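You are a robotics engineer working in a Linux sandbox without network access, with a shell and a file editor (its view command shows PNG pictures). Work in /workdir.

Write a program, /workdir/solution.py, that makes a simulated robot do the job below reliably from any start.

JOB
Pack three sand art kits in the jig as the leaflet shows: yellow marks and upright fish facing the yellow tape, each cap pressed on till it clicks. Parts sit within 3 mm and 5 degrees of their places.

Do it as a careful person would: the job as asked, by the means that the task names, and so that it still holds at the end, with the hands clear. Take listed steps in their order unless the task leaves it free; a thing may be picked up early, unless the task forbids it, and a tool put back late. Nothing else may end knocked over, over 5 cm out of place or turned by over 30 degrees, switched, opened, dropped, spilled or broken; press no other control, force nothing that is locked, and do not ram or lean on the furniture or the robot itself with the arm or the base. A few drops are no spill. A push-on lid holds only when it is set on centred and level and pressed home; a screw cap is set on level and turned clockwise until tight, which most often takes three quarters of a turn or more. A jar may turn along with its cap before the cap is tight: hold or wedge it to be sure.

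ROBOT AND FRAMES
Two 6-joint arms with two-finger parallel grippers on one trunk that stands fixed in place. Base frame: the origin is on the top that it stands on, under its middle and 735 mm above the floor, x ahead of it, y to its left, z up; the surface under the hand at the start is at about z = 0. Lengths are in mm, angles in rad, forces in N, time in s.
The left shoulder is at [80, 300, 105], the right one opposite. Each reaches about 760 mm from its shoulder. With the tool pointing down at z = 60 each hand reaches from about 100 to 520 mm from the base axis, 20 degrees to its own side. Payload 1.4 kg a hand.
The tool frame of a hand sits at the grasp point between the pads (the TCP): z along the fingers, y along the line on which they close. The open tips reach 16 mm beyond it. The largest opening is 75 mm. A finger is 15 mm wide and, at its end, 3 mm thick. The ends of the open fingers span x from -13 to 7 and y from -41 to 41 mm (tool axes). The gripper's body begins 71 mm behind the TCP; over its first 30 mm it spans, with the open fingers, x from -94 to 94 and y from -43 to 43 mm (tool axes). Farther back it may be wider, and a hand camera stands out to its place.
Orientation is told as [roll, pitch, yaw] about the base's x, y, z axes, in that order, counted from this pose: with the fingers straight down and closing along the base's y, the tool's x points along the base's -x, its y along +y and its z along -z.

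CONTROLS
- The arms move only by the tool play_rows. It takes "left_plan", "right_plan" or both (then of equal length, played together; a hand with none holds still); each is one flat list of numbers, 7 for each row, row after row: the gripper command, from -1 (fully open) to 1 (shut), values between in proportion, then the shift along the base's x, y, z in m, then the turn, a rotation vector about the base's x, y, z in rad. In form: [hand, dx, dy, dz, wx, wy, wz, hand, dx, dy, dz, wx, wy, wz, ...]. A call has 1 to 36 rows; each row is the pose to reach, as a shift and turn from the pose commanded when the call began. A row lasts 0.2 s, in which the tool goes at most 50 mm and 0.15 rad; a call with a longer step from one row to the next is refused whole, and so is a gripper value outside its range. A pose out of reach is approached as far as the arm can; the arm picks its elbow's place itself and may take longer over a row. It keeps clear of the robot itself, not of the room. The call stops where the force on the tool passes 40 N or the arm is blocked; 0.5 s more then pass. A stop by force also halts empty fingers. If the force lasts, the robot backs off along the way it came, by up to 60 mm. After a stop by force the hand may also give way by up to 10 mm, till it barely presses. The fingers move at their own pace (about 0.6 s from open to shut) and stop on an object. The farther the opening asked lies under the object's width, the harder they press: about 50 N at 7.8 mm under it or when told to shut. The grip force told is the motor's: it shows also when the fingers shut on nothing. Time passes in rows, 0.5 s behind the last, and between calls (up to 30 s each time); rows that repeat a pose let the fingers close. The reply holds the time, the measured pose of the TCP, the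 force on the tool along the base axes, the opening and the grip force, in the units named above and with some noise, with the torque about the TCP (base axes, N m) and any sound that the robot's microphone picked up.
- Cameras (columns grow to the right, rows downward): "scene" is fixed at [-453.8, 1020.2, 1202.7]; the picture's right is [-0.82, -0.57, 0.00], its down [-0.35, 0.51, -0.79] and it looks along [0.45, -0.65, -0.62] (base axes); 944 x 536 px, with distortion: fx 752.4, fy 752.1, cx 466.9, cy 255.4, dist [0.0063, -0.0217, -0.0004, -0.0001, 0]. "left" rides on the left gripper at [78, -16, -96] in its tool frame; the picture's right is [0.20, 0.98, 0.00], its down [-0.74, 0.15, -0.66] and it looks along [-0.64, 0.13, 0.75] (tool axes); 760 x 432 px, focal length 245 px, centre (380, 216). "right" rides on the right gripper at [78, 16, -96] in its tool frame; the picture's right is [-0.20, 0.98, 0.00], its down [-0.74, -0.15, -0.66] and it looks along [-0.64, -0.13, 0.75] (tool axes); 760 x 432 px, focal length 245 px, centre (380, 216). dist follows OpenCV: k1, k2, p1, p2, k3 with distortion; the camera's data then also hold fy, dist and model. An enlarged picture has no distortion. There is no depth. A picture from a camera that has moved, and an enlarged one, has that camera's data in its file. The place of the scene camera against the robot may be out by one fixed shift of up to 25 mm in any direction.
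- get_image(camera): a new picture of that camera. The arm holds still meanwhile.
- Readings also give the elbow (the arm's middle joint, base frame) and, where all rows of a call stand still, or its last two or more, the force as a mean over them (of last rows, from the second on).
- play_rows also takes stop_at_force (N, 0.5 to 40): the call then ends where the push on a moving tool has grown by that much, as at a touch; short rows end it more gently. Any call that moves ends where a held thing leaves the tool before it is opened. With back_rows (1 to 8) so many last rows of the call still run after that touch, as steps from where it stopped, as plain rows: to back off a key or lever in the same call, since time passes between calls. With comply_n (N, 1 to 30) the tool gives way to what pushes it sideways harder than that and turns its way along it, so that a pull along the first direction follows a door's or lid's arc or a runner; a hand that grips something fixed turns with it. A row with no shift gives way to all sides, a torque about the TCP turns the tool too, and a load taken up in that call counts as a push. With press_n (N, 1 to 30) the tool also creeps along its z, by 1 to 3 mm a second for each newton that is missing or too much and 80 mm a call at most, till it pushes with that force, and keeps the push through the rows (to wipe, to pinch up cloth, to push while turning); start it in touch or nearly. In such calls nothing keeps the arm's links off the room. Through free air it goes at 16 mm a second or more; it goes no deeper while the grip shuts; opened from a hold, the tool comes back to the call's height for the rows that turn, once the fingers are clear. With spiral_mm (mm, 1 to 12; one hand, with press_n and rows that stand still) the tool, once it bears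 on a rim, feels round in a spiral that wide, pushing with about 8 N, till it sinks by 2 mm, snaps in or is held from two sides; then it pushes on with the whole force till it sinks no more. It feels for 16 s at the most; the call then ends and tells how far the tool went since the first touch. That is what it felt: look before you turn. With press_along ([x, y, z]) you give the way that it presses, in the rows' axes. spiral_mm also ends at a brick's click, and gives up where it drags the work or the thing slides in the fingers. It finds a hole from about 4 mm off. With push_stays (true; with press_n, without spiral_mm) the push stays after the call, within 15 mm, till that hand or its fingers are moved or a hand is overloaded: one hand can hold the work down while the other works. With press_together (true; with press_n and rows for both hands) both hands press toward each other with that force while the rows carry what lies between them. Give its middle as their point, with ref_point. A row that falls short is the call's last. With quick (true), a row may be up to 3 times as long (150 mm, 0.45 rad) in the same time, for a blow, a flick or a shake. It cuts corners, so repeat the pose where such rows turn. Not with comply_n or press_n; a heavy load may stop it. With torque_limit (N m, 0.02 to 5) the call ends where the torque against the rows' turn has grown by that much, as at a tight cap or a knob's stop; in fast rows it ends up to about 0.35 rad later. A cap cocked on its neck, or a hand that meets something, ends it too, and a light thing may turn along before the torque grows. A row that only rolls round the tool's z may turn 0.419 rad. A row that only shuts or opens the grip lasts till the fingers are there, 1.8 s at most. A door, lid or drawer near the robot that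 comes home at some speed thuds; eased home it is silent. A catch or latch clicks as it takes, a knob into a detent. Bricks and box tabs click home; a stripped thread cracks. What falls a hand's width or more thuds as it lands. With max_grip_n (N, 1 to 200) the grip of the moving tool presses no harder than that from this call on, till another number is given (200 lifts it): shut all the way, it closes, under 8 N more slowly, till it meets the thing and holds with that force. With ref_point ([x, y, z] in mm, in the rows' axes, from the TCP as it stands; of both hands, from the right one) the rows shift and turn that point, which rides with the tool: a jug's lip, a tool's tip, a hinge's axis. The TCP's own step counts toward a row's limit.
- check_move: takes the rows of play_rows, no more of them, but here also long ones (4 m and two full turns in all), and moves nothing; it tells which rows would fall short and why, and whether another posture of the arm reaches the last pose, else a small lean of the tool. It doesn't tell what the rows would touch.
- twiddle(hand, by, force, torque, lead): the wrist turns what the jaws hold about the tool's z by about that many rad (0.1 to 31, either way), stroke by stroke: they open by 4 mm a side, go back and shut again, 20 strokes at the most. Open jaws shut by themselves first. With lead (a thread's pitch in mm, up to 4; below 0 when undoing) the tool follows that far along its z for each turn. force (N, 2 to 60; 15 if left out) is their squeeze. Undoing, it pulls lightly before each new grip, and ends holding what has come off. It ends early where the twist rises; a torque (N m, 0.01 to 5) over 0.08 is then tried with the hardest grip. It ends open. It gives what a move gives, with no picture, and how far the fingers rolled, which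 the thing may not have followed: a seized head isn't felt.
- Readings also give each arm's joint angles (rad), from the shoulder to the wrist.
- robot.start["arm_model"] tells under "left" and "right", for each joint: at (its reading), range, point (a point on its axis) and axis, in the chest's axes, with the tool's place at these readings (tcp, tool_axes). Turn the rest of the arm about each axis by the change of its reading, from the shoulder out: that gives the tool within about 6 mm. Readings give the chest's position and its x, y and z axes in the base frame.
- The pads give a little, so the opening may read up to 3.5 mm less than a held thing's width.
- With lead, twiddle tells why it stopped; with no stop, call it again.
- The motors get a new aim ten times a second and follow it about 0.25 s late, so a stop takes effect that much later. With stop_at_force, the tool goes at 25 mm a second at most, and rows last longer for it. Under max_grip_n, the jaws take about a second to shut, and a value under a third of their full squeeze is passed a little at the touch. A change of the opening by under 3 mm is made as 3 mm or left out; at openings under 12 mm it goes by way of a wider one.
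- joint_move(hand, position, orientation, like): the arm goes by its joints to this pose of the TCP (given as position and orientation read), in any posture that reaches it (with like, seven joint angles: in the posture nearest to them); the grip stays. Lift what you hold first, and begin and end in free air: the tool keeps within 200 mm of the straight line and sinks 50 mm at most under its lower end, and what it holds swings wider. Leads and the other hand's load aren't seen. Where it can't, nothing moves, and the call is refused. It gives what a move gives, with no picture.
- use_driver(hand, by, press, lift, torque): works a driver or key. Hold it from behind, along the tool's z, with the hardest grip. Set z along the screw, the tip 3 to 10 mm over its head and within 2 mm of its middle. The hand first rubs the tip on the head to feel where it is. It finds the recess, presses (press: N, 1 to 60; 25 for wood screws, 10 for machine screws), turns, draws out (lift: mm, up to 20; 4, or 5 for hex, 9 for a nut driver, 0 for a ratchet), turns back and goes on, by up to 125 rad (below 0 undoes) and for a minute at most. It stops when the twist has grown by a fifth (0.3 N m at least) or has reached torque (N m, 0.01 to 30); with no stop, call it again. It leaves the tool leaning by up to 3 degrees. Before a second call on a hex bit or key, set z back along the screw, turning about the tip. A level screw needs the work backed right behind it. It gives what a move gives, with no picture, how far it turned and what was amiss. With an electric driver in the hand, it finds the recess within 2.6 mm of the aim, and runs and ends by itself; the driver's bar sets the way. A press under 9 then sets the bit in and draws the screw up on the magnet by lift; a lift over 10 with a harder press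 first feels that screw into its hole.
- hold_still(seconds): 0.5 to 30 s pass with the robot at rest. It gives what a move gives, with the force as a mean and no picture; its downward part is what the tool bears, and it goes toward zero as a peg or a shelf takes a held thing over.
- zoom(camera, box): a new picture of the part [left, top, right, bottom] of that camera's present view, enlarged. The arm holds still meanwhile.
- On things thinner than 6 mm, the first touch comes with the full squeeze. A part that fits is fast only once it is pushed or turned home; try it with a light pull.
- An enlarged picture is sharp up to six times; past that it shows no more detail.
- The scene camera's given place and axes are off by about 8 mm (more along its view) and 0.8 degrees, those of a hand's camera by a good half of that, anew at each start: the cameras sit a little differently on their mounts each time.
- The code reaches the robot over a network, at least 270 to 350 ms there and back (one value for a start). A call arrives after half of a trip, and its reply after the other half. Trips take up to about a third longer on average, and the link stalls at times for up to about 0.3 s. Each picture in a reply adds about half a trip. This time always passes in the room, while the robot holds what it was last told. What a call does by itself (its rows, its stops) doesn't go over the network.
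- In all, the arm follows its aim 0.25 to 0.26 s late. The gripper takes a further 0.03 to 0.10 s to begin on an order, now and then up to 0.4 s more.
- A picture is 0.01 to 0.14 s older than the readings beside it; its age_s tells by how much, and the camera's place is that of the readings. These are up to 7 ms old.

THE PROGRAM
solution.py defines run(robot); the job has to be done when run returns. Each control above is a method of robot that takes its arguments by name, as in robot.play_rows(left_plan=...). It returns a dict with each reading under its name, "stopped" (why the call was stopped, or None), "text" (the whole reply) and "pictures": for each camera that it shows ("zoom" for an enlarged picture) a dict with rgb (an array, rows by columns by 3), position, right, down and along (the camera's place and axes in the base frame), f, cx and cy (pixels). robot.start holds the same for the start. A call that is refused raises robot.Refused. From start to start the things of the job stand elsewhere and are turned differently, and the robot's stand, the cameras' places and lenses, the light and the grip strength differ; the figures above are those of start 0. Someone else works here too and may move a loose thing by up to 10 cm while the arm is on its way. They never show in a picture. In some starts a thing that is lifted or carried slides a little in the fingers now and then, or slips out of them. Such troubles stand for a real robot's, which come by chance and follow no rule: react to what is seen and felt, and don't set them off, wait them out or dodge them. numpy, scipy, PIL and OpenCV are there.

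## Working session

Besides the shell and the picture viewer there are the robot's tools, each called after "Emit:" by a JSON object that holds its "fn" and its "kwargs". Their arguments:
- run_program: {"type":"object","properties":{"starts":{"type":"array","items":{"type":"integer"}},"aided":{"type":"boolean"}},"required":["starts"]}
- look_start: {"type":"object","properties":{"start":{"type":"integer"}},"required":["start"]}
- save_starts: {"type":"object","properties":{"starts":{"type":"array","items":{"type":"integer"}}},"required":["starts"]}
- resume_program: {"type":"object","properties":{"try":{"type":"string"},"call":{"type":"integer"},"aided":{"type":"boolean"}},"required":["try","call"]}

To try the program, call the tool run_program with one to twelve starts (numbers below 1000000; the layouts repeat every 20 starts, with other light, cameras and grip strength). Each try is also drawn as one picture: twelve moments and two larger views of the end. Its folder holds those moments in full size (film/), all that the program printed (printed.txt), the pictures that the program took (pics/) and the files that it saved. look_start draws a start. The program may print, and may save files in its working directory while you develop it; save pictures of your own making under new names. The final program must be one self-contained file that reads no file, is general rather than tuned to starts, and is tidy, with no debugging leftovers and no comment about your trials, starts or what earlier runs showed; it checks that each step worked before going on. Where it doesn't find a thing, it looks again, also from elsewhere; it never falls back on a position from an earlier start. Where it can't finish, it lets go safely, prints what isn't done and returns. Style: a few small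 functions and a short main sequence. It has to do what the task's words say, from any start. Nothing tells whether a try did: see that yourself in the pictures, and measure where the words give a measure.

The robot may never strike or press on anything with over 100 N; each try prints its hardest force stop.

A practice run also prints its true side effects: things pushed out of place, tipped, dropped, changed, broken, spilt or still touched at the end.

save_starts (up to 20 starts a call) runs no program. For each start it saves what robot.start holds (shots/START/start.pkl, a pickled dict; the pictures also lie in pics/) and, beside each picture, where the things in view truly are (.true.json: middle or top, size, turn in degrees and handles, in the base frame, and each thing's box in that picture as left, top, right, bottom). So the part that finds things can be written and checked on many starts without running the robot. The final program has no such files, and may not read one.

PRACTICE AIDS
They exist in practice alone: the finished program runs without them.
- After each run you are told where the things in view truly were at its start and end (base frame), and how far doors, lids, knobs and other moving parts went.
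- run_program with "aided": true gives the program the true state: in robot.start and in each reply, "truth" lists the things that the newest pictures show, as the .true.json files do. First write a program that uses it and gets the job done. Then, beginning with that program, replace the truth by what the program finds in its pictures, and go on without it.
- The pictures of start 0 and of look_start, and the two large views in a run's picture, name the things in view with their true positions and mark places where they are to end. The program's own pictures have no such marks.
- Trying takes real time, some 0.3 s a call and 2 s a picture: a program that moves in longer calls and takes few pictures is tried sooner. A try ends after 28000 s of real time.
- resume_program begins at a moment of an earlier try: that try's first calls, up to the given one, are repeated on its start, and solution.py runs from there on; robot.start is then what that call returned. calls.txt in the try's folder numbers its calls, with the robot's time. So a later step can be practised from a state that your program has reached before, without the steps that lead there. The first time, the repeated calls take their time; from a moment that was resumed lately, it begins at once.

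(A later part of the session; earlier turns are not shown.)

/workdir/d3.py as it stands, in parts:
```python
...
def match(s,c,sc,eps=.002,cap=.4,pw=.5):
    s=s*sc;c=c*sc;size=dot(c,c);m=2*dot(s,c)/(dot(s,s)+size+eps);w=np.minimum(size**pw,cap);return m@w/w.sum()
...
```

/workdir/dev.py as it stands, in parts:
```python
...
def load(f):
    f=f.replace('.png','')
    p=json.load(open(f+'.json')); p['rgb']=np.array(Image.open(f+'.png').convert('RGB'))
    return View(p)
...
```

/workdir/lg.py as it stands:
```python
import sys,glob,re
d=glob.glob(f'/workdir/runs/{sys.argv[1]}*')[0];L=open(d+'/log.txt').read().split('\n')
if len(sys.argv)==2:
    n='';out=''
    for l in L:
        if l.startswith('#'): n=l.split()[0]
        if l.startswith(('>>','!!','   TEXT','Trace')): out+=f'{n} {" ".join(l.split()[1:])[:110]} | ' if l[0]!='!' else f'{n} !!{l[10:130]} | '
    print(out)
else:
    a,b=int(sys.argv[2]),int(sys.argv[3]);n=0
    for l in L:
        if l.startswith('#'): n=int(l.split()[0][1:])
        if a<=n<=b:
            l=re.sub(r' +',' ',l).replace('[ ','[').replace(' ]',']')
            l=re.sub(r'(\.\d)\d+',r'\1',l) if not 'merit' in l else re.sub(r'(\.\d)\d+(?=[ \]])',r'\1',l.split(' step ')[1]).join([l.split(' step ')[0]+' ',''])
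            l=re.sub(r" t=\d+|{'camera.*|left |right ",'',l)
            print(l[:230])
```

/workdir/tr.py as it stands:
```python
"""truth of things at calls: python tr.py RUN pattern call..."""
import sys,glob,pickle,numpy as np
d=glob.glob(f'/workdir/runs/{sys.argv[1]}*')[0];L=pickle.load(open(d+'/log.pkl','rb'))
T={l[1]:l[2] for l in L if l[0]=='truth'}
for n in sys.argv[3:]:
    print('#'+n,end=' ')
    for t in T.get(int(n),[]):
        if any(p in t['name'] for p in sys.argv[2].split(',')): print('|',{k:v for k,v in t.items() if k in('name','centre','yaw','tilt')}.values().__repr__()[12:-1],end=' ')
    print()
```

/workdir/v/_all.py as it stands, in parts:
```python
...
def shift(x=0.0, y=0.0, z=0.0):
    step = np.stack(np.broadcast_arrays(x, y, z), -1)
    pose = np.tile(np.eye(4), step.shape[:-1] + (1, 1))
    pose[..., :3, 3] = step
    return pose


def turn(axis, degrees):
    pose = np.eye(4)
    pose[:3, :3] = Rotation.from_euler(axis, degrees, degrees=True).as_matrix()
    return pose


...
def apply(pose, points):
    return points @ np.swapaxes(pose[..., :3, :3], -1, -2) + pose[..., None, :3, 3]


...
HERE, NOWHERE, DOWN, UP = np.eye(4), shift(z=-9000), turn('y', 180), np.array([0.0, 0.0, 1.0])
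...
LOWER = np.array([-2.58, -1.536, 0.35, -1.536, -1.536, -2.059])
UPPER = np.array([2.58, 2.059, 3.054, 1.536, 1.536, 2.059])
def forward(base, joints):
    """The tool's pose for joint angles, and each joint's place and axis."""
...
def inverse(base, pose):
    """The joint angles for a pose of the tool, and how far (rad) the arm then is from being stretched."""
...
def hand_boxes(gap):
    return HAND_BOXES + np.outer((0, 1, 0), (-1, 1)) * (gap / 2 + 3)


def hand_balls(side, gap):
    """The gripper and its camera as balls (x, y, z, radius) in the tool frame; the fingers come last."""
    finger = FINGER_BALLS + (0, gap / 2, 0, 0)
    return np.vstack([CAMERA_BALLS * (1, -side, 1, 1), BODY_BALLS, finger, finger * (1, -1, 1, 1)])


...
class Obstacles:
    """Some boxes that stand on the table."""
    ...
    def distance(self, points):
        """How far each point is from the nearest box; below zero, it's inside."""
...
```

```bash
cd /workdir; export OMP_NUM_THREADS=1 OPENBLAS_NUM_THREADS=1; python lg.py 017_start8 226 253 | cut -c1-130; python tr.py 017_start8 picture,kit 235 238 239 240 | sed 's/fish picture //g; s/clear kit //g' | cut -c1-330
```

```text
#226 get_image 
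 fit[682] TRAY merit 0.83 n 300 sh 0.72 [-0.6 -2.7 0.3 -0.2 0.2 -0.1] sd [3.3 3.8 2.8 0.5 0.5 0.9]
 fit[683] CASE merit 0.72 n 300 sh 0.95 [-0.1 -0.8 0.8 -0.4 0.1 -0.1] sd [1.7 1.8 1.2 0.6 0.4 0.7]
#227 rows=12 d=[38.0 -178.4 -274.8] p=[389.6 121.9 367.] f=[-1.5 0.1 -1.2] gap=46.8 
#228 rows=12 d=[-141.5 -77.9 -140.8] p=[249.3 43. 223.5] f=[0.1 0.8 1.5] gap=46.8 
#229 get_image 
 fit[689] JIG merit 0.83 n 300 sh 0.99 [1.5 -3.8 1.4 -0.6 -0.3 -0.4] sd [2.6 2.7 1.9 0.5 0.5 0.5]
 fit[690] TRAY merit 0.95 n 71 sh 0.07 [0.5 -0.2 -0.1 -0.0 -0.0 0.0] sd [1.4 2.0 1.7 0.3 0.2 0.5]
 fit[691] fingers merit 0.45 n 252 sh 0.27 [-1.0 -1.6 1.6 -0.3 0.2 -0.0] sd [1.3 1.4 1.5 0.3 0.4 0.3]
#230 zoom 
 fit[693] BOARD merit 0.44 n 217 sh 0.67 [1.8 -0.2 -0.1 0.0 -0.6 -0.2] sd [1.3 1.0 1.3 0.6 0.8 0.6]
 fit[694] BOARD merit 0.41 n 222 sh 0.70 [2.1 -0.2 -5.7 -0.0 -0.8 -0.3] sd [8.8 0.7 7.0 0.3 7.0 0.3]
#231 rows=3 d=[-1.5 2.8 -19.3] p=[188.7 -5.7 202.2] f=[-0.2 2. 1.4] gap=1.2 
#232 zoom 
 fit[698] CASE merit 0.68 n 300 sh 0.81 [-0.7 0.0 1.2 -0.0 -0.1 0.1] sd [0.6 0.8 0.9 0.4 0.2 0.3]
 fit[699] BOARD merit 0.62 n 286 sh 0.55 [-0.7 -0.2 -0.4 0.0 0.1 0.0] sd [0.8 0.9 1.0 0.4 0.4 0.4]
 fit[700] BOARD merit 0.62 n 287 sh 0.55 [-0.7 -0.2 -0.4 0.0 0.1 0.0] sd [8.8 0.8 7.0 0.3 7.0 0.4]
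#233 zoom 
 fit[702] CASE merit 0.59 n 300 sh 0.75 [-0.4 0.3 -0.3 0.1 0.1 -0.2] sd [0.9 1.0 0.7 0.4 0.3 0.3]
 fit[703] BOARD merit 0.90 n 300 sh 0.53 [-0. -0.1 -0.1 -0.1 0.0 0.2] sd [0.4 0.4 0.6 0.3 0.3 0.2]
 poke 0 0 tilt 10.0
#234 rows=2 d=[1.2 2.0 -11.3] p=[188.8 -3.9 192.4] f=[0.5 2.6 2.2] gap=1.2 
#235 zoom 
 fit[707] CASE merit 0.63 n 300 sh 0.64 [-0.6 0.3 0.1 0.1 -0.0 0.0] sd [0.5 0.6 0.4 0.3 0.2 0.2]
 fit[708] BOARD merit 0.58 n 284 sh 0.56 [-0.0 -0.1 -0.4 0.1 0.3 -0.3] sd [0.5 0.6 0.6 0.3 0.2 0.2]
 fit[709] BOARD merit 0.57 n 286 sh 0.56 [-0.3 0.0 -0.2 0.2 0.5 -0.3] sd [8.8 0.6 7.0 0.3 7.0 0.3]
#236 zoom 
 fit[711] CASE merit 0.53 n 300 sh 0.71 [-0.1 -0.5 -0.2 -0.0 0.0 -0.1] sd [0.6 0.7 0.5 0.3 0.2 0.2]
 fit[712] BOARD merit 0.87 n 300 sh 0.53 [0.0 -0.0 0.0 -0.0 -0.0 0.1] sd [0.2 0.2 0.4 0.1 0.1 0.1]
#237 rows=2 d=[1.2 1.2 -5.4] p=[189.5 -3.2 189.7] f=[-0.7 -1.9 -0.8] gap=1.2 
 lag -4 [-0.4 0.1 -2.7] [2.7] lead [0.5 0.5 -2.7]
#238 rows=2 d=[0.8 1.1 -6.7] p=[190.3 -2.5 183.7] f=[-1. -0.4 0.3] gap=1.2 
 lag 0 [0.2 0.3 -0.8] [0.7] lead [0.5 0.9 -3.5]
#239 rows=4 d=[1.5 3.8 -9.8] p=[191.7 1.4 171.8] f=[0.2 0.1 0.3] gap=1.2 
 lag 9 [0.2 0.2 1.9] [-2.] lead [0.6 0.8 -1.4]
#240 rows=6 d=[1.8 3.6 -8.4] p=[191.5 2.2 169.4] f=[0.1 -0.9 0.4] gap=1.2 
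 lag 19 [-0.3 0.1 -5.7] [5.7] lead [2.6 3.6 -7.5]
#241 rows=7 d=[2.6 4.1 -14.3] p=[191.5 2.2 169.4] f=[-0.2 -1. -0.4] gap=1.2 
 lag 27.0 [-0.6 -0.1 -13.7] [13.7] lead [5.2 7.8 -21.8]
#242 rows=4 d=[-5.2 -7.8 24.8] p=[188.2 -4.8 188.7] f=[0.3 -0.9 -1.1] gap=1.2 
#243 rows=5 d=[1.8 2.2 -2.0] p=[189.4 -2.4 189.2] f=[-0.7 -2.3 -1.5] gap=1.2 
 poke 0 0 tilt 10.0
#244 rows=1 d=[0.4 -0.6 1.2] p=[189. -2.5 189.6] f=[1.3 0.8 -0.4] gap=1.2 
#245 zoom 
 fit[730] CASE merit 0.59 n 300 sh 0.63 [0.6 0.1 0.2 0.1 -0.0 0.2] sd [0.5 0.6 0.4 0.2 0.1 0.2]
 fit[731] BOARD merit 0.50 n 284 sh 0.57 [0.2 0.4 -0.4 0.2 0.4 -0.1] sd [1.0 1.0 1.0 0.4 0.4 0.3]
 fit[732] BOARD merit 0.47 n 288 sh 0.57 [0.7 -0.0 -1.2 -0.0 -0.2 0.3] sd [8.8 1.1 7.0 0.4 7.0 0.4]
#246 zoom 
 fit[734] CASE merit 0.46 n 300 sh 0.72 [-0.0 -0.1 -0.1 0.0 0.1 -0.0] sd [0.7 0.9 0.7 0.3 0.2 0.2]
 fit[735] BOARD merit 0.84 n 300 sh 0.53 [-0.0 0.0 0.1 -0.0 0.0 0.1] sd [0.2 0.1 0.3 0.1 0.1 0.1]
#247 rows=1 d=[0.6 0.1 -2.8] p=[189.3 -2.5 189.] f=[0.8 0.3 0.1] gap=1.2 
 lag -4 [-0.5 -0.1 -2.1] [2.2] lead [0.3 0.1 -2.2]
#248 rows=2 d=[0.6 0.7 -6.1] p=[189.2 -2.5 182.2] f=[0.8 1.8 2.1] gap=1.2 
 lag 0 [0.1 1.0 0.4] [-0.5] lead [1.0 0.8 -1.6]
#249 rows=4 d=[2.2 4.1 -8.5] p=[192.3 1. 174.7] f=[0. 0.9 0.5] gap=1.2 
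 lag 9 [1.0 -0.6 -1.1] [1.0] lead [0.2 1.5 -2.6]
#250 rows=6 d=[0.8 4.2 -11.5] p=[192.5 3. 171.8] f=[0.2 -1. -1.] gap=1.2 
 lag 19 [-0.1 -1.1 -8.3] [8.3] lead [0.9 3.8 -11.2]
#251 rows=4 d=[-0.9 -3.8 14.2] p=[191.8 -0.1 184.] f=[0.5 -1.6 -0.8] gap=1.2 
#252 rows=5 d=[-2.0 -2.1 2.5] p=[190.5 -2.8 185.6] f=[0.6 0.7 0.5] gap=1.2 
 poke 1.5 0 tilt 10.0
#253 rows=1 d=[-1.7 1.2 4.7] p=[188.3 -1.5 190.9] f=[0.7 1.5 1.] gap=1.2 
#235 | ['case', [194.0, -11.0, 64.0], -60.0, 0] | ['board', [214.0, -375.0, 71.0], -90.0, 1] | ['case', [250.0, -105.0, 64.0], -59.0, 0] | ['board', [255.0, -103.0, 73.0], -59.0, 0] | ['case', [306.0, -200.0, 64.0], -59.0, 0] | ['board', [193.0, -19.0, 185.0], -59.0, 10] 
#238 | ['case', [194.0, -11.0, 64.0], -60.0, 0] | ['board', [214.0, -375.0, 71.0], -90.0, 1] | ['case', [250.0, -105.0, 64.0], -59.0, 0] | ['board', [255.0, -103.0, 73.0], -59.0, 0] | ['case', [306.0, -200.0, 64.0], -59.0, 0] | ['board', [194.0, -17.0, 176.0], -58.0, 9] 
#239 | ['case', [194.0, -11.0, 64.0], -60.0, 0] | ['board', [214.0, -375.0, 71.0], -90.0, 1] | ['case', [250.0, -105.0, 64.0], -59.0, 0] | ['board', [255.0, -103.0, 73.0], -59.0, 0] | ['case', [306.0, -200.0, 64.0], -59.0, 0] | ['board', [196.0, -14.0, 165.0], -59.0, 7] 
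#240 | ['case', [194.0, -11.0, 64.0], -60.0, 0] | ['board', [214.0, -375.0, 71.0], -90.0, 1] | ['case', [250.0, -105.0, 64.0], -59.0, 0] | ['board', [255.0, -103.0, 73.0], -59.0, 0] | ['case', [306.0, -200.0, 64.0], -59.0, 0] | ['board', [196.0, -13.0, 163.0], -59.0, 6] 
```

```bash
cd /workdir; export OMP_NUM_THREADS=1 OPENBLAS_NUM_THREADS=1; cat > jt.py <<'E'
import sys,glob,pickle,numpy as np
np.set_printoptions(precision=3,suppress=True,linewidth=200)
d=glob.glob(f'/workdir/runs/{sys.argv[1]}*')[0];L=pickle.load(open(d+'/log.pkl','rb'))
for l in L:
    if l[0]=='play' and int(sys.argv[2])<=l[1]<=int(sys.argv[3]):
        r=l[5];print(l[1],l[2][0],len(l[3]),(l[3][-1,1:4]*1000).round(1),np.degrees(l[3][-1,4:]).round(1),r['position'],np.degrees(r['orientation']).round(1),r['contact_force'],r.get('joint angles',r.get('joint_angles')))
E
python jt.py 017_start8 228 242; python jt.py 017_start8 326 334; python lg.py 017_start2 251 300 | grep -B1 -E "lag (19|2|3)" | grep -v "^--" | cut -c1-110 | head -24; grep -n "#241\|#240" runs/017_start8/calls.txt; sed -n 238,242p runs/017_start8/calls.txt | cut -c1-300
```

```text
228 l 12 [-141.5  -78.  -140.9] [-17.   79.2  -8.9] [249.3, 43.0, 223.5] [-48.5  43.6  19.8] [0.1, 0.8, 1.5] [0.394, -0.099, 0.0, 2.009, 0.895, 0.532, 1.29]
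231 r 3 [ -1.6   2.8 -19.3] [0.8 1.  0.6] [188.7, -5.7, 202.2] [-10.9  -8.3 123. ] [-0.2, 2.0, 1.4] [1.269, 0.112, 0.0, 1.398, 1.393, 1.583, -0.866]
234 r 2 [  1.2   2.1 -11.3] [-0.2  0.1  0.3] [188.8, -3.9, 192.4] [-10.8  -8.5 123.2] [0.5, 2.6, 2.2] [1.269, 0.106, 0.0, 1.445, 1.351, 1.578, -0.871]
237 r 2 [ 1.2  1.2 -5.5] [-0.6 -0.1  0.1] [189.5, -3.2, 189.7] [-10.8  -8.2 123.4] [-0.7, -1.9, -0.8] [1.269, 0.11, 0.0, 1.452, 1.344, 1.581, -0.873]
238 r 2 [ 0.8  1.1 -6.7] [-0.3  0.1 -0. ] [190.3, -2.5, 183.7] [-10.4  -7.9 123.7] [-1.0, -0.4, 0.3] [1.267, 0.115, 0.0, 1.47, 1.328, 1.58, -0.881]
239 r 4 [ 1.5  3.8 -9.8] [-2.   0.8 -0.4] [191.7, 1.4, 171.8] [ -8.7  -6.4 123.3] [0.2, 0.1, 0.3] [1.267, 0.161, 0.0, 1.463, 1.33, 1.58, -0.878]
240 r 6 [ 1.8  3.6 -8.5] [-3.2  1.6 -0.2] [191.5, 2.2, 169.4] [ -8.1  -6.  123. ] [0.1, -0.9, 0.4] [1.267, 0.173, 0.0, 1.456, 1.337, 1.58, -0.873]
241 r 7 [  2.6   4.1 -14.4] [-3.9  1.9  0.1] [191.5, 2.2, 169.4] [ -8.1  -6.  123. ] [-0.2, -1.0, -0.4] [1.267, 0.173, 0.0, 1.456, 1.337, 1.58, -0.873]
242 r 4 [-5.3 -7.8 24.9] [0. 0. 0.] [188.2, -4.8, 188.7] [ -7.4  -5.6 122.9] [0.3, -0.9, -1.1] [1.271, 0.175, 0.0, 1.375, 1.431, 1.58, -0.869]
326 r 5 [  8.9  -4.4 -30.8] [-1.4 -0.2  0.6] [283.9, -167.8, 197.0] [-11.7   0.  123.7] [0.9, -0.2, 1.6] [0.719, -0.19, 0.0, 1.728, 1.401, 1.597, -1.443]
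329 r 2 [ 1.9  0.3 -8.2] [ 0.1 -0.6  0.1] [287.0, -168.1, 189.9] [-12.4   0.1 123.4] [0.6, 1.1, 2.3] [0.712, -0.199, 0.0, 1.766, 1.36, 1.6, -1.445]
332 r 2 [-0.3  0.6 -4.9] [-0.2 -0.1  0.3] [286.6, -167.7, 189.7] [-13.2   0.1 123.7] [0.7, -0.7, 4.9] [0.716, -0.215, 0.0, 1.784, 1.344, 1.602, -1.447]
333 r 3 [ 0.8  0.6 -8.6] [-0.7  0.6  0. ] [288.1, -167.4, 189.1] [-14.2   0.1 123.7] [-1.5, -1.0, 9.8] [0.714, -0.225, 0.0, 1.798, 1.323, 1.604, -1.449]
334 r 4 [ 0.6 -0.5 15.7] [0. 0. 0.] [287.2, -167.2, 190.0] [-11.9   0.4 123.9] [-1.0, -0.1, 0.3] [0.716, -0.19, 0.0, 1.759, 1.368, 1.604, -1.45]
#274 rows=4 d=[1.0 2.3 -14.2] p=[367.1 56.6 195.1] f=[-0.9 0.1 0.3] gap=1.1 
 lag 19 [-7. -0.4 -8.6] [11.1] lead [1.2 3.2 -13.0]
#283 rows=4 d=[1.3 1.8 -15.0] p=[369.2 57.1 199.9] f=[-0.9 -1.2 -0.4] gap=1.1 
 lag 19 [-9.9 0.5 -10.9] [14.8] lead [0.5 2.4 -16.8]
#300 rows=3 d=[3.4 1.3 -10.6] p=[367. 58.7 193.5] f=[-1.5 -2.7 -2.2] gap=1.1 
 lag 19 [-6.2 1.0 -7.3] [9.6] lead [2.7 1.6 -6.1]
238 467.4 s play_rows
239 469.1 s play_rows
240 470.8 s play_rows
241 472.1 s play_rows
242 473.9 s play_rows
```

```bash
cd /workdir; export OMP_NUM_THREADS=1 OPENBLAS_NUM_THREADS=1; python jt.py 017_start2 254 256; python jt.py 017_start2 272 274;python jt.py 017_start2 283 283; python lg.py 017_start8 321 331 | grep -E "fit|poke" | cut -c1-130;python tr.py 017_start8 picture 325 331 333 | sed 's/fish picture //g; s/clear kit //g' | cut -c1-330
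```

```text
254 l 16 [   0.2 -140.3 -372.4] [ 80.6  31.8 -57.6] [365.2, 162.7, 258.7] [  39.5  -24.4 -118.2] [-0.2, 0.6, 1.3] [0.335, -0.274, 0.0, 1.712, 1.014, 1.143, -1.419]
272 r 2 [-0.2  0.2 -4.1] [ 0.2  0.  -0.2] [365.2, 56.0, 200.5] [  3.1 -37.8   6. ] [0.6, 2.4, 1.8] [0.956, 0.478, 0.0, 0.997, 1.155, 2.009, 0.716]
273 r 2 [ 1.8  1.3 -6.3] [-0.1  0.4 -0.2] [367.2, 56.3, 199.1] [  3.6 -37.8   5.4] [0.9, 0.6, 1.0] [0.953, 0.478, 0.0, 1.002, 1.145, 2.007, 0.721]
274 r 4 [  1.1   2.4 -14.3] [-1.4  1.2  0.1] [367.1, 56.6, 195.1] [  3.2 -37.6   5.6] [-0.9, 0.1, 0.3] [0.953, 0.482, 0.0, 1.011, 1.14, 2.007, 0.721]
283 r 4 [  1.3   1.8 -15. ] [-1.3  1.5 -0.1] [369.2, 57.1, 199.9] [  3.4 -38.2   5.9] [-0.9, -1.2, -0.4] [0.951, 0.483, 0.0, 0.993, 1.141, 2.009, 0.709]
 fit[947] JIG merit 0.67 n 300 sh 0.71 [6.6 -1.4 -0.7 -0.1 -0.3 0.2] sd [4.4 2.8 1.6 0.5 0.5 0.6]
 fit[948] TRAY merit 0.78 n 218 sh 0.47 [-1.4 -1.3 1.2 -0.0 0.1 0.0] sd [2.3 2.6 3.0 0.3 0.4 0.5]
 fit[949] CASE merit 0.56 n 300 sh 0.92 [1.6 -0.2 -0.8 -0.1 0.5 0.0] sd [0.9 0.7 1.1 0.4 0.4 0.3]
 fit[955] JIG merit 0.24 n 300 sh 0.54 [0.1 -4.6 1.7 -0.7 -0.0 -0.1] sd [3.3 3.0 1.9 0.5 0.5 0.6]
 fit[956] RACK merit 0.67 n 300 sh 0.96 [4.3 -1.9 7.4 -0.3 -0.9 -0.1] sd [3.8 4.6 3.6 0.5 0.5 0.7]
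 fit[957] fingers merit 0.57 n 117 sh 0.82 [0.0 -0.0 0.0 0.0 0.0 -0.] sd [1.7 1.6 1.5 0.3 0.4 0.4]
 fit[959] BOARD merit 0.36 n 208 sh 0.73 [1.6 1.8 0.6 -0.2 0.1 0.3] sd [0.8 1.4 1.1 0.3 0.3 0.3]
 fit[960] BOARD merit 0.30 n 225 sh 0.79 [32.2 0.1 3.0 0.1 -26.6 -0.] sd [8.8 1.4 7.0 0.4 7.0 0.4]
 fit[964] CASE merit 0.26 n 300 sh 0.89 [-0.1 -0.2 0.4 0.1 0.0 -0.0] sd [1.1 1.4 0.9 0.4 0.3 0.4]
 fit[965] BOARD merit 0.68 n 219 sh 0.49 [1.5 -1.1 -0.3 -0.1 0.1 -0.1] sd [0.8 1.1 1.0 0.4 0.3 0.4]
 fit[966] BOARD merit 0.61 n 233 sh 0.54 [1.7 -1.6 -7.3 -0.2 0.2 -0.2] sd [8.8 1.1 7.0 0.4 7.0 0.5]
 fit[968] CASE merit 0.51 n 300 sh 0.66 [0.9 -1.3 -0.4 -0.1 -0.0 1.0] sd [1.1 1.2 0.9 0.4 0.3 0.4]
 fit[969] BOARD merit 0.29 n 300 sh 0.53 [0.0 -0.2 -0.1 0.0 -0.0 -0.0] sd [0.1 0.0 0.2 0.0 0.0 0.0]
 poke 0 0 tilt 10.0
 fit[973] CASE merit 0.23 n 300 sh 0.83 [0.0 1.4 -0.7 0.1 -0.2 -0.4] sd [1. 1.1 0.8 0.4 0.3 0.4]
 fit[974] BOARD merit 0.62 n 233 sh 0.51 [-1.0 -0.1 -0.1 -0.0 0.2 -0.0] sd [0.6 0.8 0.8 0.4 0.3 0.4]
 fit[975] BOARD merit 0.62 n 233 sh 0.51 [-1.1 -0.2 -0.5 -0.0 0.3 -0.0] sd [8.7 0.8 7.0 0.4 7.0 0.4]
 fit[977] CASE merit 0.23 n 300 sh 0.74 [0.7 -1.0 -0.2 -0.1 -0.0 -0.3] sd [0.9 0.9 0.7 0.4 0.3 0.2]
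 fit[978] BOARD merit 0.27 n 300 sh 0.53 [0.0 -0.2 -0.1 0.0 -0.0 -0.0] sd [0.1 0.0 0.2 0.0 0.0 0.0]
#325 | ['board', [214.0, -375.0, 71.0], -90.0, 1] | ['board', [255.0, -103.0, 73.0], -59.0, 0] | ['board', [278.0, -177.0, 214.0], -60.0, 10] 
#331 | ['board', [214.0, -375.0, 71.0], -90.0, 1] | ['board', [256.0, -102.0, 73.0], -59.0, 1] | ['board', [289.0, -180.0, 176.0], -58.0, 10] 
#333 | ['board', [214.0, -375.0, 71.0], -90.0, 1] | ['board', [258.0, -102.0, 73.0], -59.0, 4] | ['board', [290.0, -179.0, 176.0], -58.0, 12] 
```

```bash
cd /workdir; export OMP_NUM_THREADS=1 OPENBLAS_NUM_THREADS=1; python rep.py 017_start8 947 955 973 977; python lg.py 017_start8 308 320 | grep -E "find|fit|>>" | cut -c1-150
```

```text
>> take_stock board
 fit[887] JIG merit 0.81 n 300 sh 0.60 [-0.3 1.9 0.3 0.5 0.0 -0.1] sd [2.4 2.2 1.6 0.5 0.5 0.5]
 fit[888] RACK merit 0.73 n 300 sh 0.48 [-0.4 0.4 -1.7 -0.1 0.1 0.2] sd [2.1 2.5 2.3 0.3 0.3 0.8]
 fit[889] fingers merit 0.43 n 231 sh 0.63 [0.0 0.0 0.0 -0. -0.0 0.0] sd [0.1 0.1 0.2 0.1 0.1 0.1]
 find JIG True [(0.4, 900), (0.4, 893), (0.1, 901), (0.0, 894)] [227.0 -74.9 0.] -60.0 [0. 0. 1.]
 fit[906] RACK merit 0.66 n 300 sh 0.61 [0.4 -0.5 -0.4 -0.2 -0.1 0.1] sd [2.5 2.6 1.4 0.5 0.5 0.6]
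 fit[907] fingers merit 0.21 n 235 sh 0.63 [0.0 0.0 0.0 0.0 -0.0 0.0] sd [0.1 0.1 0.2 0.1 0.1 0.1]
 find RACK True [(0.5, 914), (0.5, 908), (0.5, 920), (0.5, 919)] [287.4 -426.8 0.] -90.3 [0. 0. 1.]
 fit[926] JIG merit 0.34 n 300 sh 0.73 [2.6 -0.1 0.5 -0.2 -0.0 0.1] sd [4.7 3.7 2.9 0.5 0.5 0.6]
 fit[927] TRAY merit 0.81 n 300 sh 0.88 [0.3 2.1 2.1 0.1 0.0 -0.0] sd [3.0 2.9 1.6 0.5 0.5 0.6]
 fit[928] fingers merit 0.63 n 176 sh 0.57 [0.0 -0.0 0.0 -0.0 -0. -0.0] sd [0.1 0.1 0.2 0.1 0.1 0.1]
 find TRAY True [(0.7, 941), (0.7, 940), (0.7, 939), (0.7, 934)] [300.4 204.7 0.] -87.4 [0. 0. 1.]
>> put board 225
```

View /workdir/v/a.png

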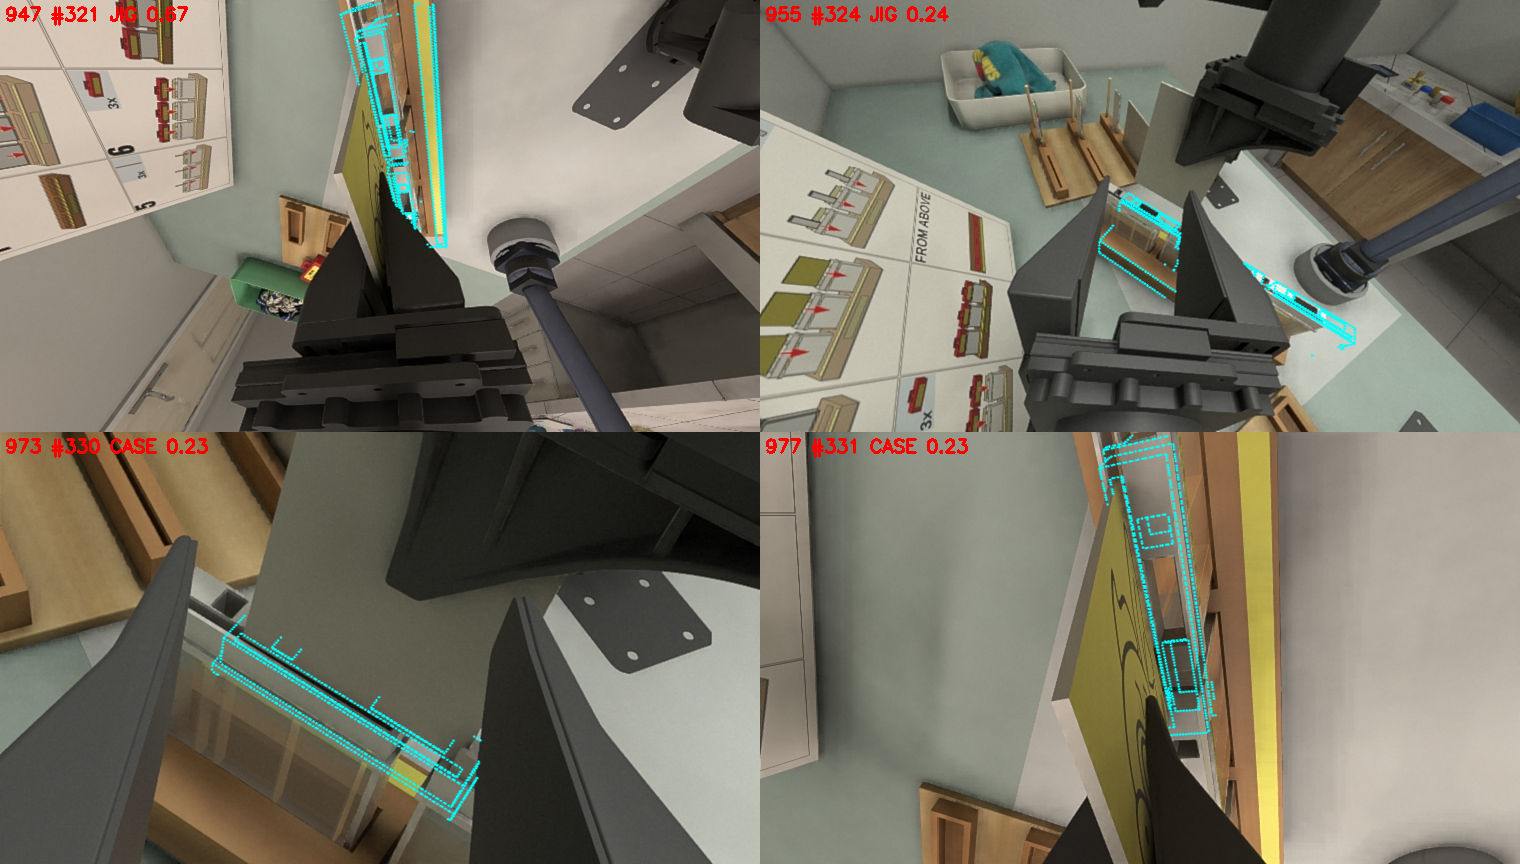

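```bash
cd /workdir; export OMP_NUM_THREADS=1 OPENBLAS_NUM_THREADS=1; cat > sl.py <<'E'
"""accepted wide (slip) fits"""
import sys,glob,re,numpy as np
for d in sorted(sum([glob.glob(f'/workdir/runs/{a}*') for a in sys.argv[1:]],[])):
    print('==',d[14:],end=' ');prev=None;n=''
    for l in open(d+'/log.txt'):
        if l[0]=='#': n=l.split()[0]
        m=re.match(r'\s+fit\[(\d+)\] (\w+) merit (\S+) n (\d+) sh \S+ step \[(.*?)\] sd \[(.*?)\]',l)
        if not m: continue
        k,nm,me,c=int(m[1]),m[2],float(m[3]),int(m[4]);st=np.array(m[5].split(),float);sd=np.array(m[6].split(),float)
        if prev and prev[0]==k-1 and prev[1]==nm and sd[3:].max()>6.5 and me>max(prev[2]+.12,.4) and (abs(st[:3]).max()>3 or abs(st[3:]).max()>2): print(f'{n} {nm} {prev[2]}/{prev[3]}->{me}/{c} {st[:3].round().astype(int).tolist()} {abs(st[3:]).max():.0f}d;',end=' ')
        prev=(k,nm,me,c)
    print()
E
python sl.py 017 016 015; python lg.py 013_start5 545 559 | grep -v "^ f" | cut -c1-150
```

```text
== 015_start30 
== 016_start30 
== 017_start0 #222 CASE 0.26/97->0.52/31 [11, 0, 2] 7d; #273 CASE 0.48/96->0.63/105 [4, 0, 0] 0d; 
== 017_start1 #347 STRIP 0.13/174->0.51/161 [1, 0, 5] 0d; #589 STICK 0.35/287->0.8/293 [-2, 1, 5] 7d; 
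== 017_start2 
== 017_start3 #495 STICK 0.39/114->0.56/102 [-4, 0, 5] 1d; #806 CAP 0.4/300->0.87/300 [-5, 0, -1] 4d; 
== 017_start4 #540 CAP 0.62/53->0.83/53 [-1, 1, 5] 1d; 
== 017_start5 #625 CAP 0.17/300->0.87/300 [-2, -2, 10] 4d; #631 CAP 0.65/300->0.85/300 [2, 2, -1] 5d; #643 CAP 0.14/300->0.9/300 [0, -2, 6] 2d; #700 CAP 0.16/300->0.83/300 [1, 3, 6] 1d; 
== 017_start6 
== 017_start8 #414 BOARD 0.12/253->0.44/224 [1, 0, -8] 1d; #567 STRIP 0.54/182->0.8/300 [0, 4, -1] 5d; #572 STRIP 0.43/254->0.87/127 [0, 7, 6] 4d; #591 STRIP 0.53/128->0.66/151 [0, 2, -5] 2d; #600 STRIP 0.56/122->0.79/153 [0, 9, -13] 3d; 
#545 rows=19 d=[87.3 -327.9 464.1] p=[365.7 -297.9 617.7] f=[-0.4 0.8 -3.4] gap=23.7 
#546 rows=21 d=[-119.9 -130.5 -389.3] p=[244.8 166.6 245.5] f=[1. 0.1 2.4] gap=46.2 
#547 get_image 
#548 rows=21 d=[116.6 131.5 386.1] p=[360.3 298. 627.6] f=[-0.8 -1. -3.9] gap=46.2 
#549 rows=19 d=[-134.6 190.6 -421.9] p=[232.7 -108. 199.8] f=[1.9 0.6 1.4] gap=23.7 
#550 get_image 
#551 rows=19 d=[131.0 -190.5 417.7] p=[363.4 -296.1 611.4] f=[-0.1 1.1 -3.4] gap=23.7 
#552 rows=17 d=[-170.1 193.3 -449.6] p=[190.2 494.7 183.6] f=[2. 0.6 0.7] gap=46.2 
#553 get_image 
#554 rows=2 d=[14.9 30.4 68.1] p=[205.8 523.6 248.3] f=[0. 0.7 1.5] gap=46.2 
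#555 get_image 
#556 zoom 
#557 rows=18 d=[155.7 -224.9 383.3] p=[360.5 299.7 629.8] f=[-0.8 -0.5 -1.6] gap=46.2 
>> put cap 
#558 rows=18 d=[-87.0 325.6 -431.5] p=[329.9 5.5 234.4] f=[-0.8 1.1 0.5] gap=0.7 {'stopped': 'stopped in row 16 (hand): the held thing the tool; the c
 TEXT heard: thud | stopped in row 16 (hand): the held thing the tool; the commanded pose is now the measured one
!! SETBACK a part slipped out of the fingers
>> take_stock cap
#559 rows=16 d=[33.8 -303.5 383.1] p=[364.6 -296.8 612.8] f=[0.7 -0.5 2.9] gap=0.7 
```

```bash
cd /workdir; export OMP_NUM_THREADS=1 OPENBLAS_NUM_THREADS=1; cat dev.py | head -20; cat > gd.py <<'E'
"""plays that fell short without force, and the clearance between the two arms (read poses)"""
from dev import *
import sys
def bx(base,j,gap):
    tool,places,_=forward(base,j)
    links=np.vstack([np.linspace(places[1],places[2],4),np.linspace(places[2],places[3],4)[1:],places[4:5]])
    return [(links[...,None]+(-40,40),HERE),(hand_boxes(gap),tool)]
for d in sorted(sum([glob.glob(f'/workdir/runs/{a}*') for a in sys.argv[1:]],[])):
    L=pickle.load(open(d+'/log.pkl','rb'));S={};print('==',d[14:],end=' ');close=[]
    for l in L:
        if l[0]!='play': continue
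        _,n,h,pl,o,r,st=l;side=1 if h=='left' else -1;base=np.array([60,300*side,105.]);p=np.array(r['position'])
        T=shift(*p)@turn('xyz',np.degrees(r['orientation']))@DOWN;j=inverse(base,T)[0]
        old=S.get(h);S[h]=(base,j,r['finger_gap'],p,T);oth=S.get('left' if h=='right' else 'right')
        if not old or not oth or len(pl)>10: continue
        short=old[3]+pl[-1,1:4]*1000-p
        b=hand_balls(side,r['finger_gap']);P=apply(T,b[:,:3]);b2=hand_balls(-side,oth[2]);P2=apply(oth[4],b2[:,:3])
        D=np.linalg.norm(P[:,None]-P2,axis=2)-b[:,3:]-b2[:,3];i,k=np.unravel_index(D.argmin(),D.shape)
        arm=(Obstacles(bx(*oth[:3])[:1]).distance(P)-b[:,3]).min()
        if np.linalg.norm(short)>7.5 and np.linalg.norm(r['contact_force'])<2.6: print(f'#{n}{h[0]} short {np.linalg.norm(short):.0f} hands {D.min():.0f}({i},{k}) arm {arm:.0f} lim {np.minimum(j-LOWER,UPPER-j).min():.2f};',end=' ')
        elif D.min()<25: close.append(round(D.min()))
    print('\n   fine at',sorted(close)[:8])
E
python gd.py 017 | cut -c1-700
```

```text
import json, glob, pickle, time, os
from PIL import Image
_src=''.join(open(f).read() for f in sorted(glob.glob('/workdir/src/[a-z]_*.py')))
open('/workdir/v/_all.py','w').write(_src)
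exec(compile(_src,'/workdir/v/_all.py','exec'))
np.set_printoptions(precision=2,suppress=True,linewidth=200)
def load(f):
    f=f.replace('.png','')
    p=json.load(open(f+'.json')); p['rgb']=np.array(Image.open(f+'.png').convert('RGB'))
    return View(p)
def draw(view,items,others=[],k=2,crop=None,reach=1):
    im=cv2.resize(view.rgb.astype(np.uint8),None,fx=k,fy=k,interpolation=cv2.INTER_CUBIC)
    for i,(shape,pose) in enumerate(items):
        m,n,c=outline(view,shape,pose,others+[x for j,x in enumerate(items) if j!=i],reach,3000)
        px=(view.pixels(apply(inv(view.pose)@pose,m))+0.5)*k-0.5
        col=[(0,255,255),(255,0,255),(0,255,0),(0,80,255)][i%4]
        for p in px: cv2.circle(im,tuple((p*16).astype(int)),10,col,-1,cv2.LINE_AA,4)
    if crop: im=im[crop[1]*k:crop[3]*k,crop[0]*k:crop[2]*k]
    return im
def save(ims,out,cols=2,scale=1.0):
== 017_start0 #85l short 13 hands 62(4,0) arm 134 lim 0.15; #230l short 9 hands 51(4,63) arm 114 lim 0.23; #238l short 8 hands 51(4,63) arm 115 lim 0.23; #246l short 8 hands 49(4,63) arm 113 lim 0.24; #254l short 11 hands 51(4,63) arm 113 lim 0.23; #262l short 13 hands 53(4,63) arm 116 lim 0.22; #278l short 12 hands 47(4,63) arm 113 lim 0.22; #322l short 9 hands 60(13,21) arm 136 lim 0.28; #330l short 9 hands 60(13,21) arm 137 lim 0.29; #354l short 9 hands 59(4,63) arm 133 lim 0.25; #362l short 10 hands 60(4,63) arm 136 lim 0.25; #398l short 8 hands 58(54,43) arm 136 lim 0.30; #431l short 10 hands 59(54,43) arm 137 lim 0.32; #447l short 11 hands 59(54,43) arm 138 lim 0.29; #455l short 8 hand
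   fine at []
== 017_start1 #551r short 11 hands 36(36,43) arm 121 lim 0.58; #552r short 9 hands 37(33,43) arm 120 lim 0.49; #785l short 18 hands 85(0,30) arm 153 lim 0.24; 
   fine at [6, 11, 12, 13, 14, 14, 16, 16]
== 017_start2 #274r short 11 hands 45(17,39) arm 108 lim 0.39; #283r short 14 hands 44(17,39) arm 108 lim 0.39; #309r short 8 hands 46(17,39) arm 109 lim 0.40; #326r short 11 hands 47(16,39) arm 106 lim 0.34; #439r short 16 hands 66(18,48) arm 141 lim 0.16; #440r short 24 hands 66(18,48) arm 141 lim 0.16; #448r short 9 hands 67(18,51) arm 139 lim 0.14; #449r short 14 hands 67(18,51) arm 139 lim 0.14; #457r short 14 hands 67(18,54) arm 139 lim 0.13; #458r short 14 hands 67(6,44) arm 138 lim 0.11; #466r short 15 hands 68(18,54) arm 138 lim 0.12; #473r short 8 hands 67(6,44) arm 137 lim 0.12; #474r short 15 hands 67(6,44) arm 137 lim 0.12; #482r short 15 hands 68(18,54) arm 138 lim 0.12; #488r 
   fine at [17, 17, 18, 20, 25]
== 017_start3 #293r short 17 hands 96(56,20) arm 178 lim 0.17; #638l short 9 hands 84(18,20) arm 156 lim 0.29; #714l short 9 hands 67(18,20) arm 172 lim 0.33; #736l short 8 hands 82(18,20) arm 187 lim 0.41; #744l short 10 hands 81(18,20) arm 185 lim 0.41; #752l short 10 hands 79(18,20) arm 184 lim 0.40; #760l short 11 hands 78(18,20) arm 184 lim 0.41; #768l short 14 hands 77(18,20) arm 181 lim 0.39; #830l short 8 hands 81(18,39) arm 132 lim 0.06; 
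   fine at [4, 4, 4, 4, 6, 16, 21, 24]
== 017_start4 #609r short 15 hands 63(0,20) arm 184 lim 0.29; #666r short 20 hands 95(13,44) arm 214 lim 0.27; 
   fine at [2, 3, 4, 4, 4, 8, 10, 10]
== 017_start5 #592l short 46 hands 50(4,43) arm 137 lim 0.28; #593l short 12 hands 43(4,43) arm 132 lim 0.19; #634l short 22 hands 111(0,43) arm 207 lim 0.16; 
   fine at [23, 23, 23]
== 017_start6 #136r short 73 hands 69(0,0) arm 160 lim 0.34; #138r short 112 hands 69(0,0) arm 160 lim 0.34; #140r short 118 hands 69(0,0) arm 160 lim 0.34; #141r short 122 hands 69(0,0) arm 160 lim 0.34; #144r short 70 hands 69(0,0) arm 160 lim 0.33; #612r short 18 hands 92(15,44) arm 238 lim 0.28; #673r short 45 hands 97(9,44) arm 231 lim 0.38; #749l short 16 hands 78(0,19) arm 138 lim 0.16; 
   fine at [15, 17, 17, 19, 19, 20, 20, 20]
== 017_start8 #241r short 15 hands 35(61,20) arm 115 lim 0.20; #250r short 9 hands 34(58,20) arm 113 lim 0.18; #260r short 12 hands 40(55,20) arm 109 lim 0.09; #268r short 8 hands 35(61,20) arm 115 lim 0.20; #278r short 15 hands 35(61,20) arm 114 lim 0.19; #288r short 14 hands 35(61,20) arm 115 lim 0.21; #306r short 14 hands 39(54,20) arm 116 lim 0.16; #334r short 15 hands 58(10,20) arm 166 lim 0.17; #341r short 16 hands 58(10,20) arm 166 lim 0.16; #578r short 20 hands 10(12,45) arm 98 lim 0.12; #587r short 10 hands 8(12,45) arm 98 lim 0.12; #596r short 8 hands 8(15,43) arm 96 lim 0.06; 
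   fine at [9, 10, 10, 11, 11, 13, 15, 16]
```

```bash
cd /workdir; export OMP_NUM_THREADS=1 OPENBLAS_NUM_THREADS=1; python jt.py 017_start6 124 145; python jt.py 017_start2 426 427;  python jt.py 017_start2 437 441; sed -n '124,142p' runs/017_start6/calls.txt | tr '\n' ';'
```

```text
124 l 3 [  0.1  -1.9 -11.1] [ 0.8  0.2 -0.1] [142.2, -52.5, 103.7] [  0.4  -2.8 167.7] [-0.5, 1.8, -0.6] [1.433, 0.29, 0.0, 1.569, 1.293, 1.522, -1.923]
125 l 3 [-0.2 -0.6 -8.1] [-0.  -0.3 -0.1] [141.3, -53.9, 98.0] [  0.6  -2.7 167.5] [0.3, 0.0, 0.2] [1.436, 0.293, 0.0, 1.588, 1.267, 1.524, -1.922]
126 l 1 [-2.2 -0.5  4. ] [0. 0. 0.] [139.8, -52.5, 98.7] [  0.3  -2.8 167.6] [0.7, 2.0, -2.4] [1.44, 0.291, 0.0, 1.587, 1.274, 1.524, -1.918]
127 l 1 [0. 0. 0.] [0. 0. 0.] [141.0, -53.7, 99.9] [  0.5  -2.4 167.6] [0.0, 0.7, 1.0] [1.44, 0.293, 0.0, 1.581, 1.274, 1.529, -1.918]
128 l 4 [ 0.3  0.4 45. ] [-0.  0.  0.] [141.3, -52.4, 143.8] [  0.4  -2.5 167.6] [0.8, 1.2, -1.1] [1.438, 0.293, 0.0, 1.407, 1.45, 1.527, -1.92]
130 l 16 [212.6  67.8 159.5] [-46.   -1.3  74.4] [142.8, -53.1, 145.9] [  0.8  -2.3 168.3] [-0.1, 0.8, -1.2] [1.435, 0.293, 0.0, 1.398, 1.45, 1.527, -1.909]
131 l 16 [ 12.5 283.4 314.9] [-87.2 -25.6  54.8] [144.1, -53.3, 147.7] [  1.3  -2.  168.9] [-0.3, -1.2, 0.6] [1.433, 0.286, 0.0, 1.403, 1.442, 1.531, -1.901]
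132 r 1 [0. 0. 0.] [0. 0. 0.] [227.0, -141.5, 309.5] [-49.9 -50.3 111.6] [0.2, 0.0, 1.3] [0.73, -0.817, 0.0, 1.957, 0.866, 1.37, -0.658]
133 r 14 [ 146.2  214.4 -140.3] [-23.3  34.   10.7] [361.7, 52.6, 210.0] [ -4.8 -35.1  89.6] [-3.6, -3.5, -3.3] [0.796, 0.473, 0.0, 0.951, 1.196, 1.225, -0.649]
136 r 5 [  9.9  32.2 -64.1] [-3.1  4.6  1.6] [361.7, 52.6, 211.1] [ -4.8 -35.1  89.6] [-1.0, 0.1, -0.9] [0.796, 0.475, 0.0, 0.944, 1.199, 1.225, -0.649]
138 r 8 [  9.3  52.3 -99.1] [-3.   4.6  1.7] [361.7, 52.7, 211.1] [ -4.8 -35.1  89.6] [-1.3, -0.7, 0.0] [0.796, 0.475, 0.0, 0.944, 1.199, 1.225, -0.649]
140 r 8 [   9.2   55.2 -104.1] [-2.9  4.6  1.7] [361.7, 52.7, 211.0] [ -4.8 -35.1  89.6] [-0.2, -0.6, -0.1] [0.796, 0.475, 0.0, 0.944, 1.199, 1.225, -0.649]
141 r 9 [   9.1   57.2 -107.4] [-2.9  4.6  1.7] [361.7, 52.7, 211.0] [ -4.8 -35.1  89.6] [-0.5, -0.5, -0.8] [0.796, 0.475, 0.0, 0.944, 1.199, 1.225, -0.649]
142 r 1 [0. 0. 0.] [0. 0. 0.] [361.5, 53.3, 207.7] [ -4.4 -34.8  89.6] [2.1, 1.9, 1.1] [0.798, 0.48, 0.0, 0.948, 1.199, 1.225, -0.651]
143 r 1 [0. 0. 0.] [0. 0. 0.] [361.2, 53.3, 208.8] [ -4.4 -34.8  89.6] [-0.5, -0.9, -0.5] [0.796, 0.482, 0.0, 0.941, 1.203, 1.223, -0.651]
144 r 5 [ 10.4  31.6 -62. ] [-2.7  4.2  1.4] [361.2, 53.4, 208.8] [ -4.4 -34.8  89.6] [-0.1, -0.6, -0.7] [0.796, 0.482, 0.0, 0.941, 1.203, 1.223, -0.651]
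145 l 19 [107.6 110.3 141.6] [-40.8  14.8  71. ] [252.9, 57.7, 286.1] [  31.7  -29.3 -125.2] [-1.1, -1.2, -0.2] [0.876, -0.258, 0.0, 1.538, 1.169, 1.302, -1.063]
426 l 15 [-198.8 -174.1 -395. ] [ 66.2  35.8 -67.8] [272.9, 137.3, 374.3] [ 50.1 -59.4 -97.7] [0.5, 0.7, 1.4] [0.675, -0.618, 0.0, 1.686, 0.836, 1.492, -0.454]
437 r 3 [ 1.   2.1 -9.1] [-1.5  0.6  0.1] [200.3, 36.0, 181.3] [  6.1 -15.3   5.8] [0.0, -1.6, -1.3] [1.154, 0.258, 0.0, 1.295, 1.361, 1.747, 1.018]
438 r 5 [  1.9   2.8 -12.4] [-3.1  1.3  0.1] [201.8, 38.0, 169.9] [  4.  -13.9   6.7] [-0.9, -1.1, -0.8] [1.15, 0.302, 0.0, 1.279, 1.374, 1.742, 1.009]
439 r 5 [  1.    2.3 -16.6] [-2.3  0.7 -0.3] [202.3, 37.7, 169.1] [  3.9 -13.7   6.7] [-0.1, -1.7, -0.9] [1.148, 0.305, 0.0, 1.279, 1.374, 1.74, 1.009]
440 r 4 [-2.1 -3.  23.7] [0. 0. 0.] [202.3, 37.8, 169.1] [  3.9 -13.8   6.7] [0.6, -1.7, -1.4] [1.148, 0.305, 0.0, 1.279, 1.374, 1.74, 1.009]
441 r 4 [-2.5 -4.6 21.7] [ 2.8 -1.5 -0.3] [200.3, 33.5, 184.7] [  5.7 -14.9   5.9] [-0.3, -0.3, -0.9] [1.148, 0.262, 0.0, 1.274, 1.386, 1.742, 1.016]
124 305.6 s play_rows;125 307.1 s play_rows;126 308.2 s play_rows;127 309.6 s play_rows;128 311.3 s play_rows;129 311.7 s zoom;130 313.2 s play_rows;131 314.3 s play_rows;132 315.5 s play_rows;133 319.0 s play_rows;134 319.4 s get_image;135 320.2 s zoom;136 321.5 s play_rows;137 322.0 s zoom;138 323.3 s play_rows;139 323.7 s zoom;140 325.1 s play_rows;141 326.2 s play_rows;142 328.5 s play_rows;
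```

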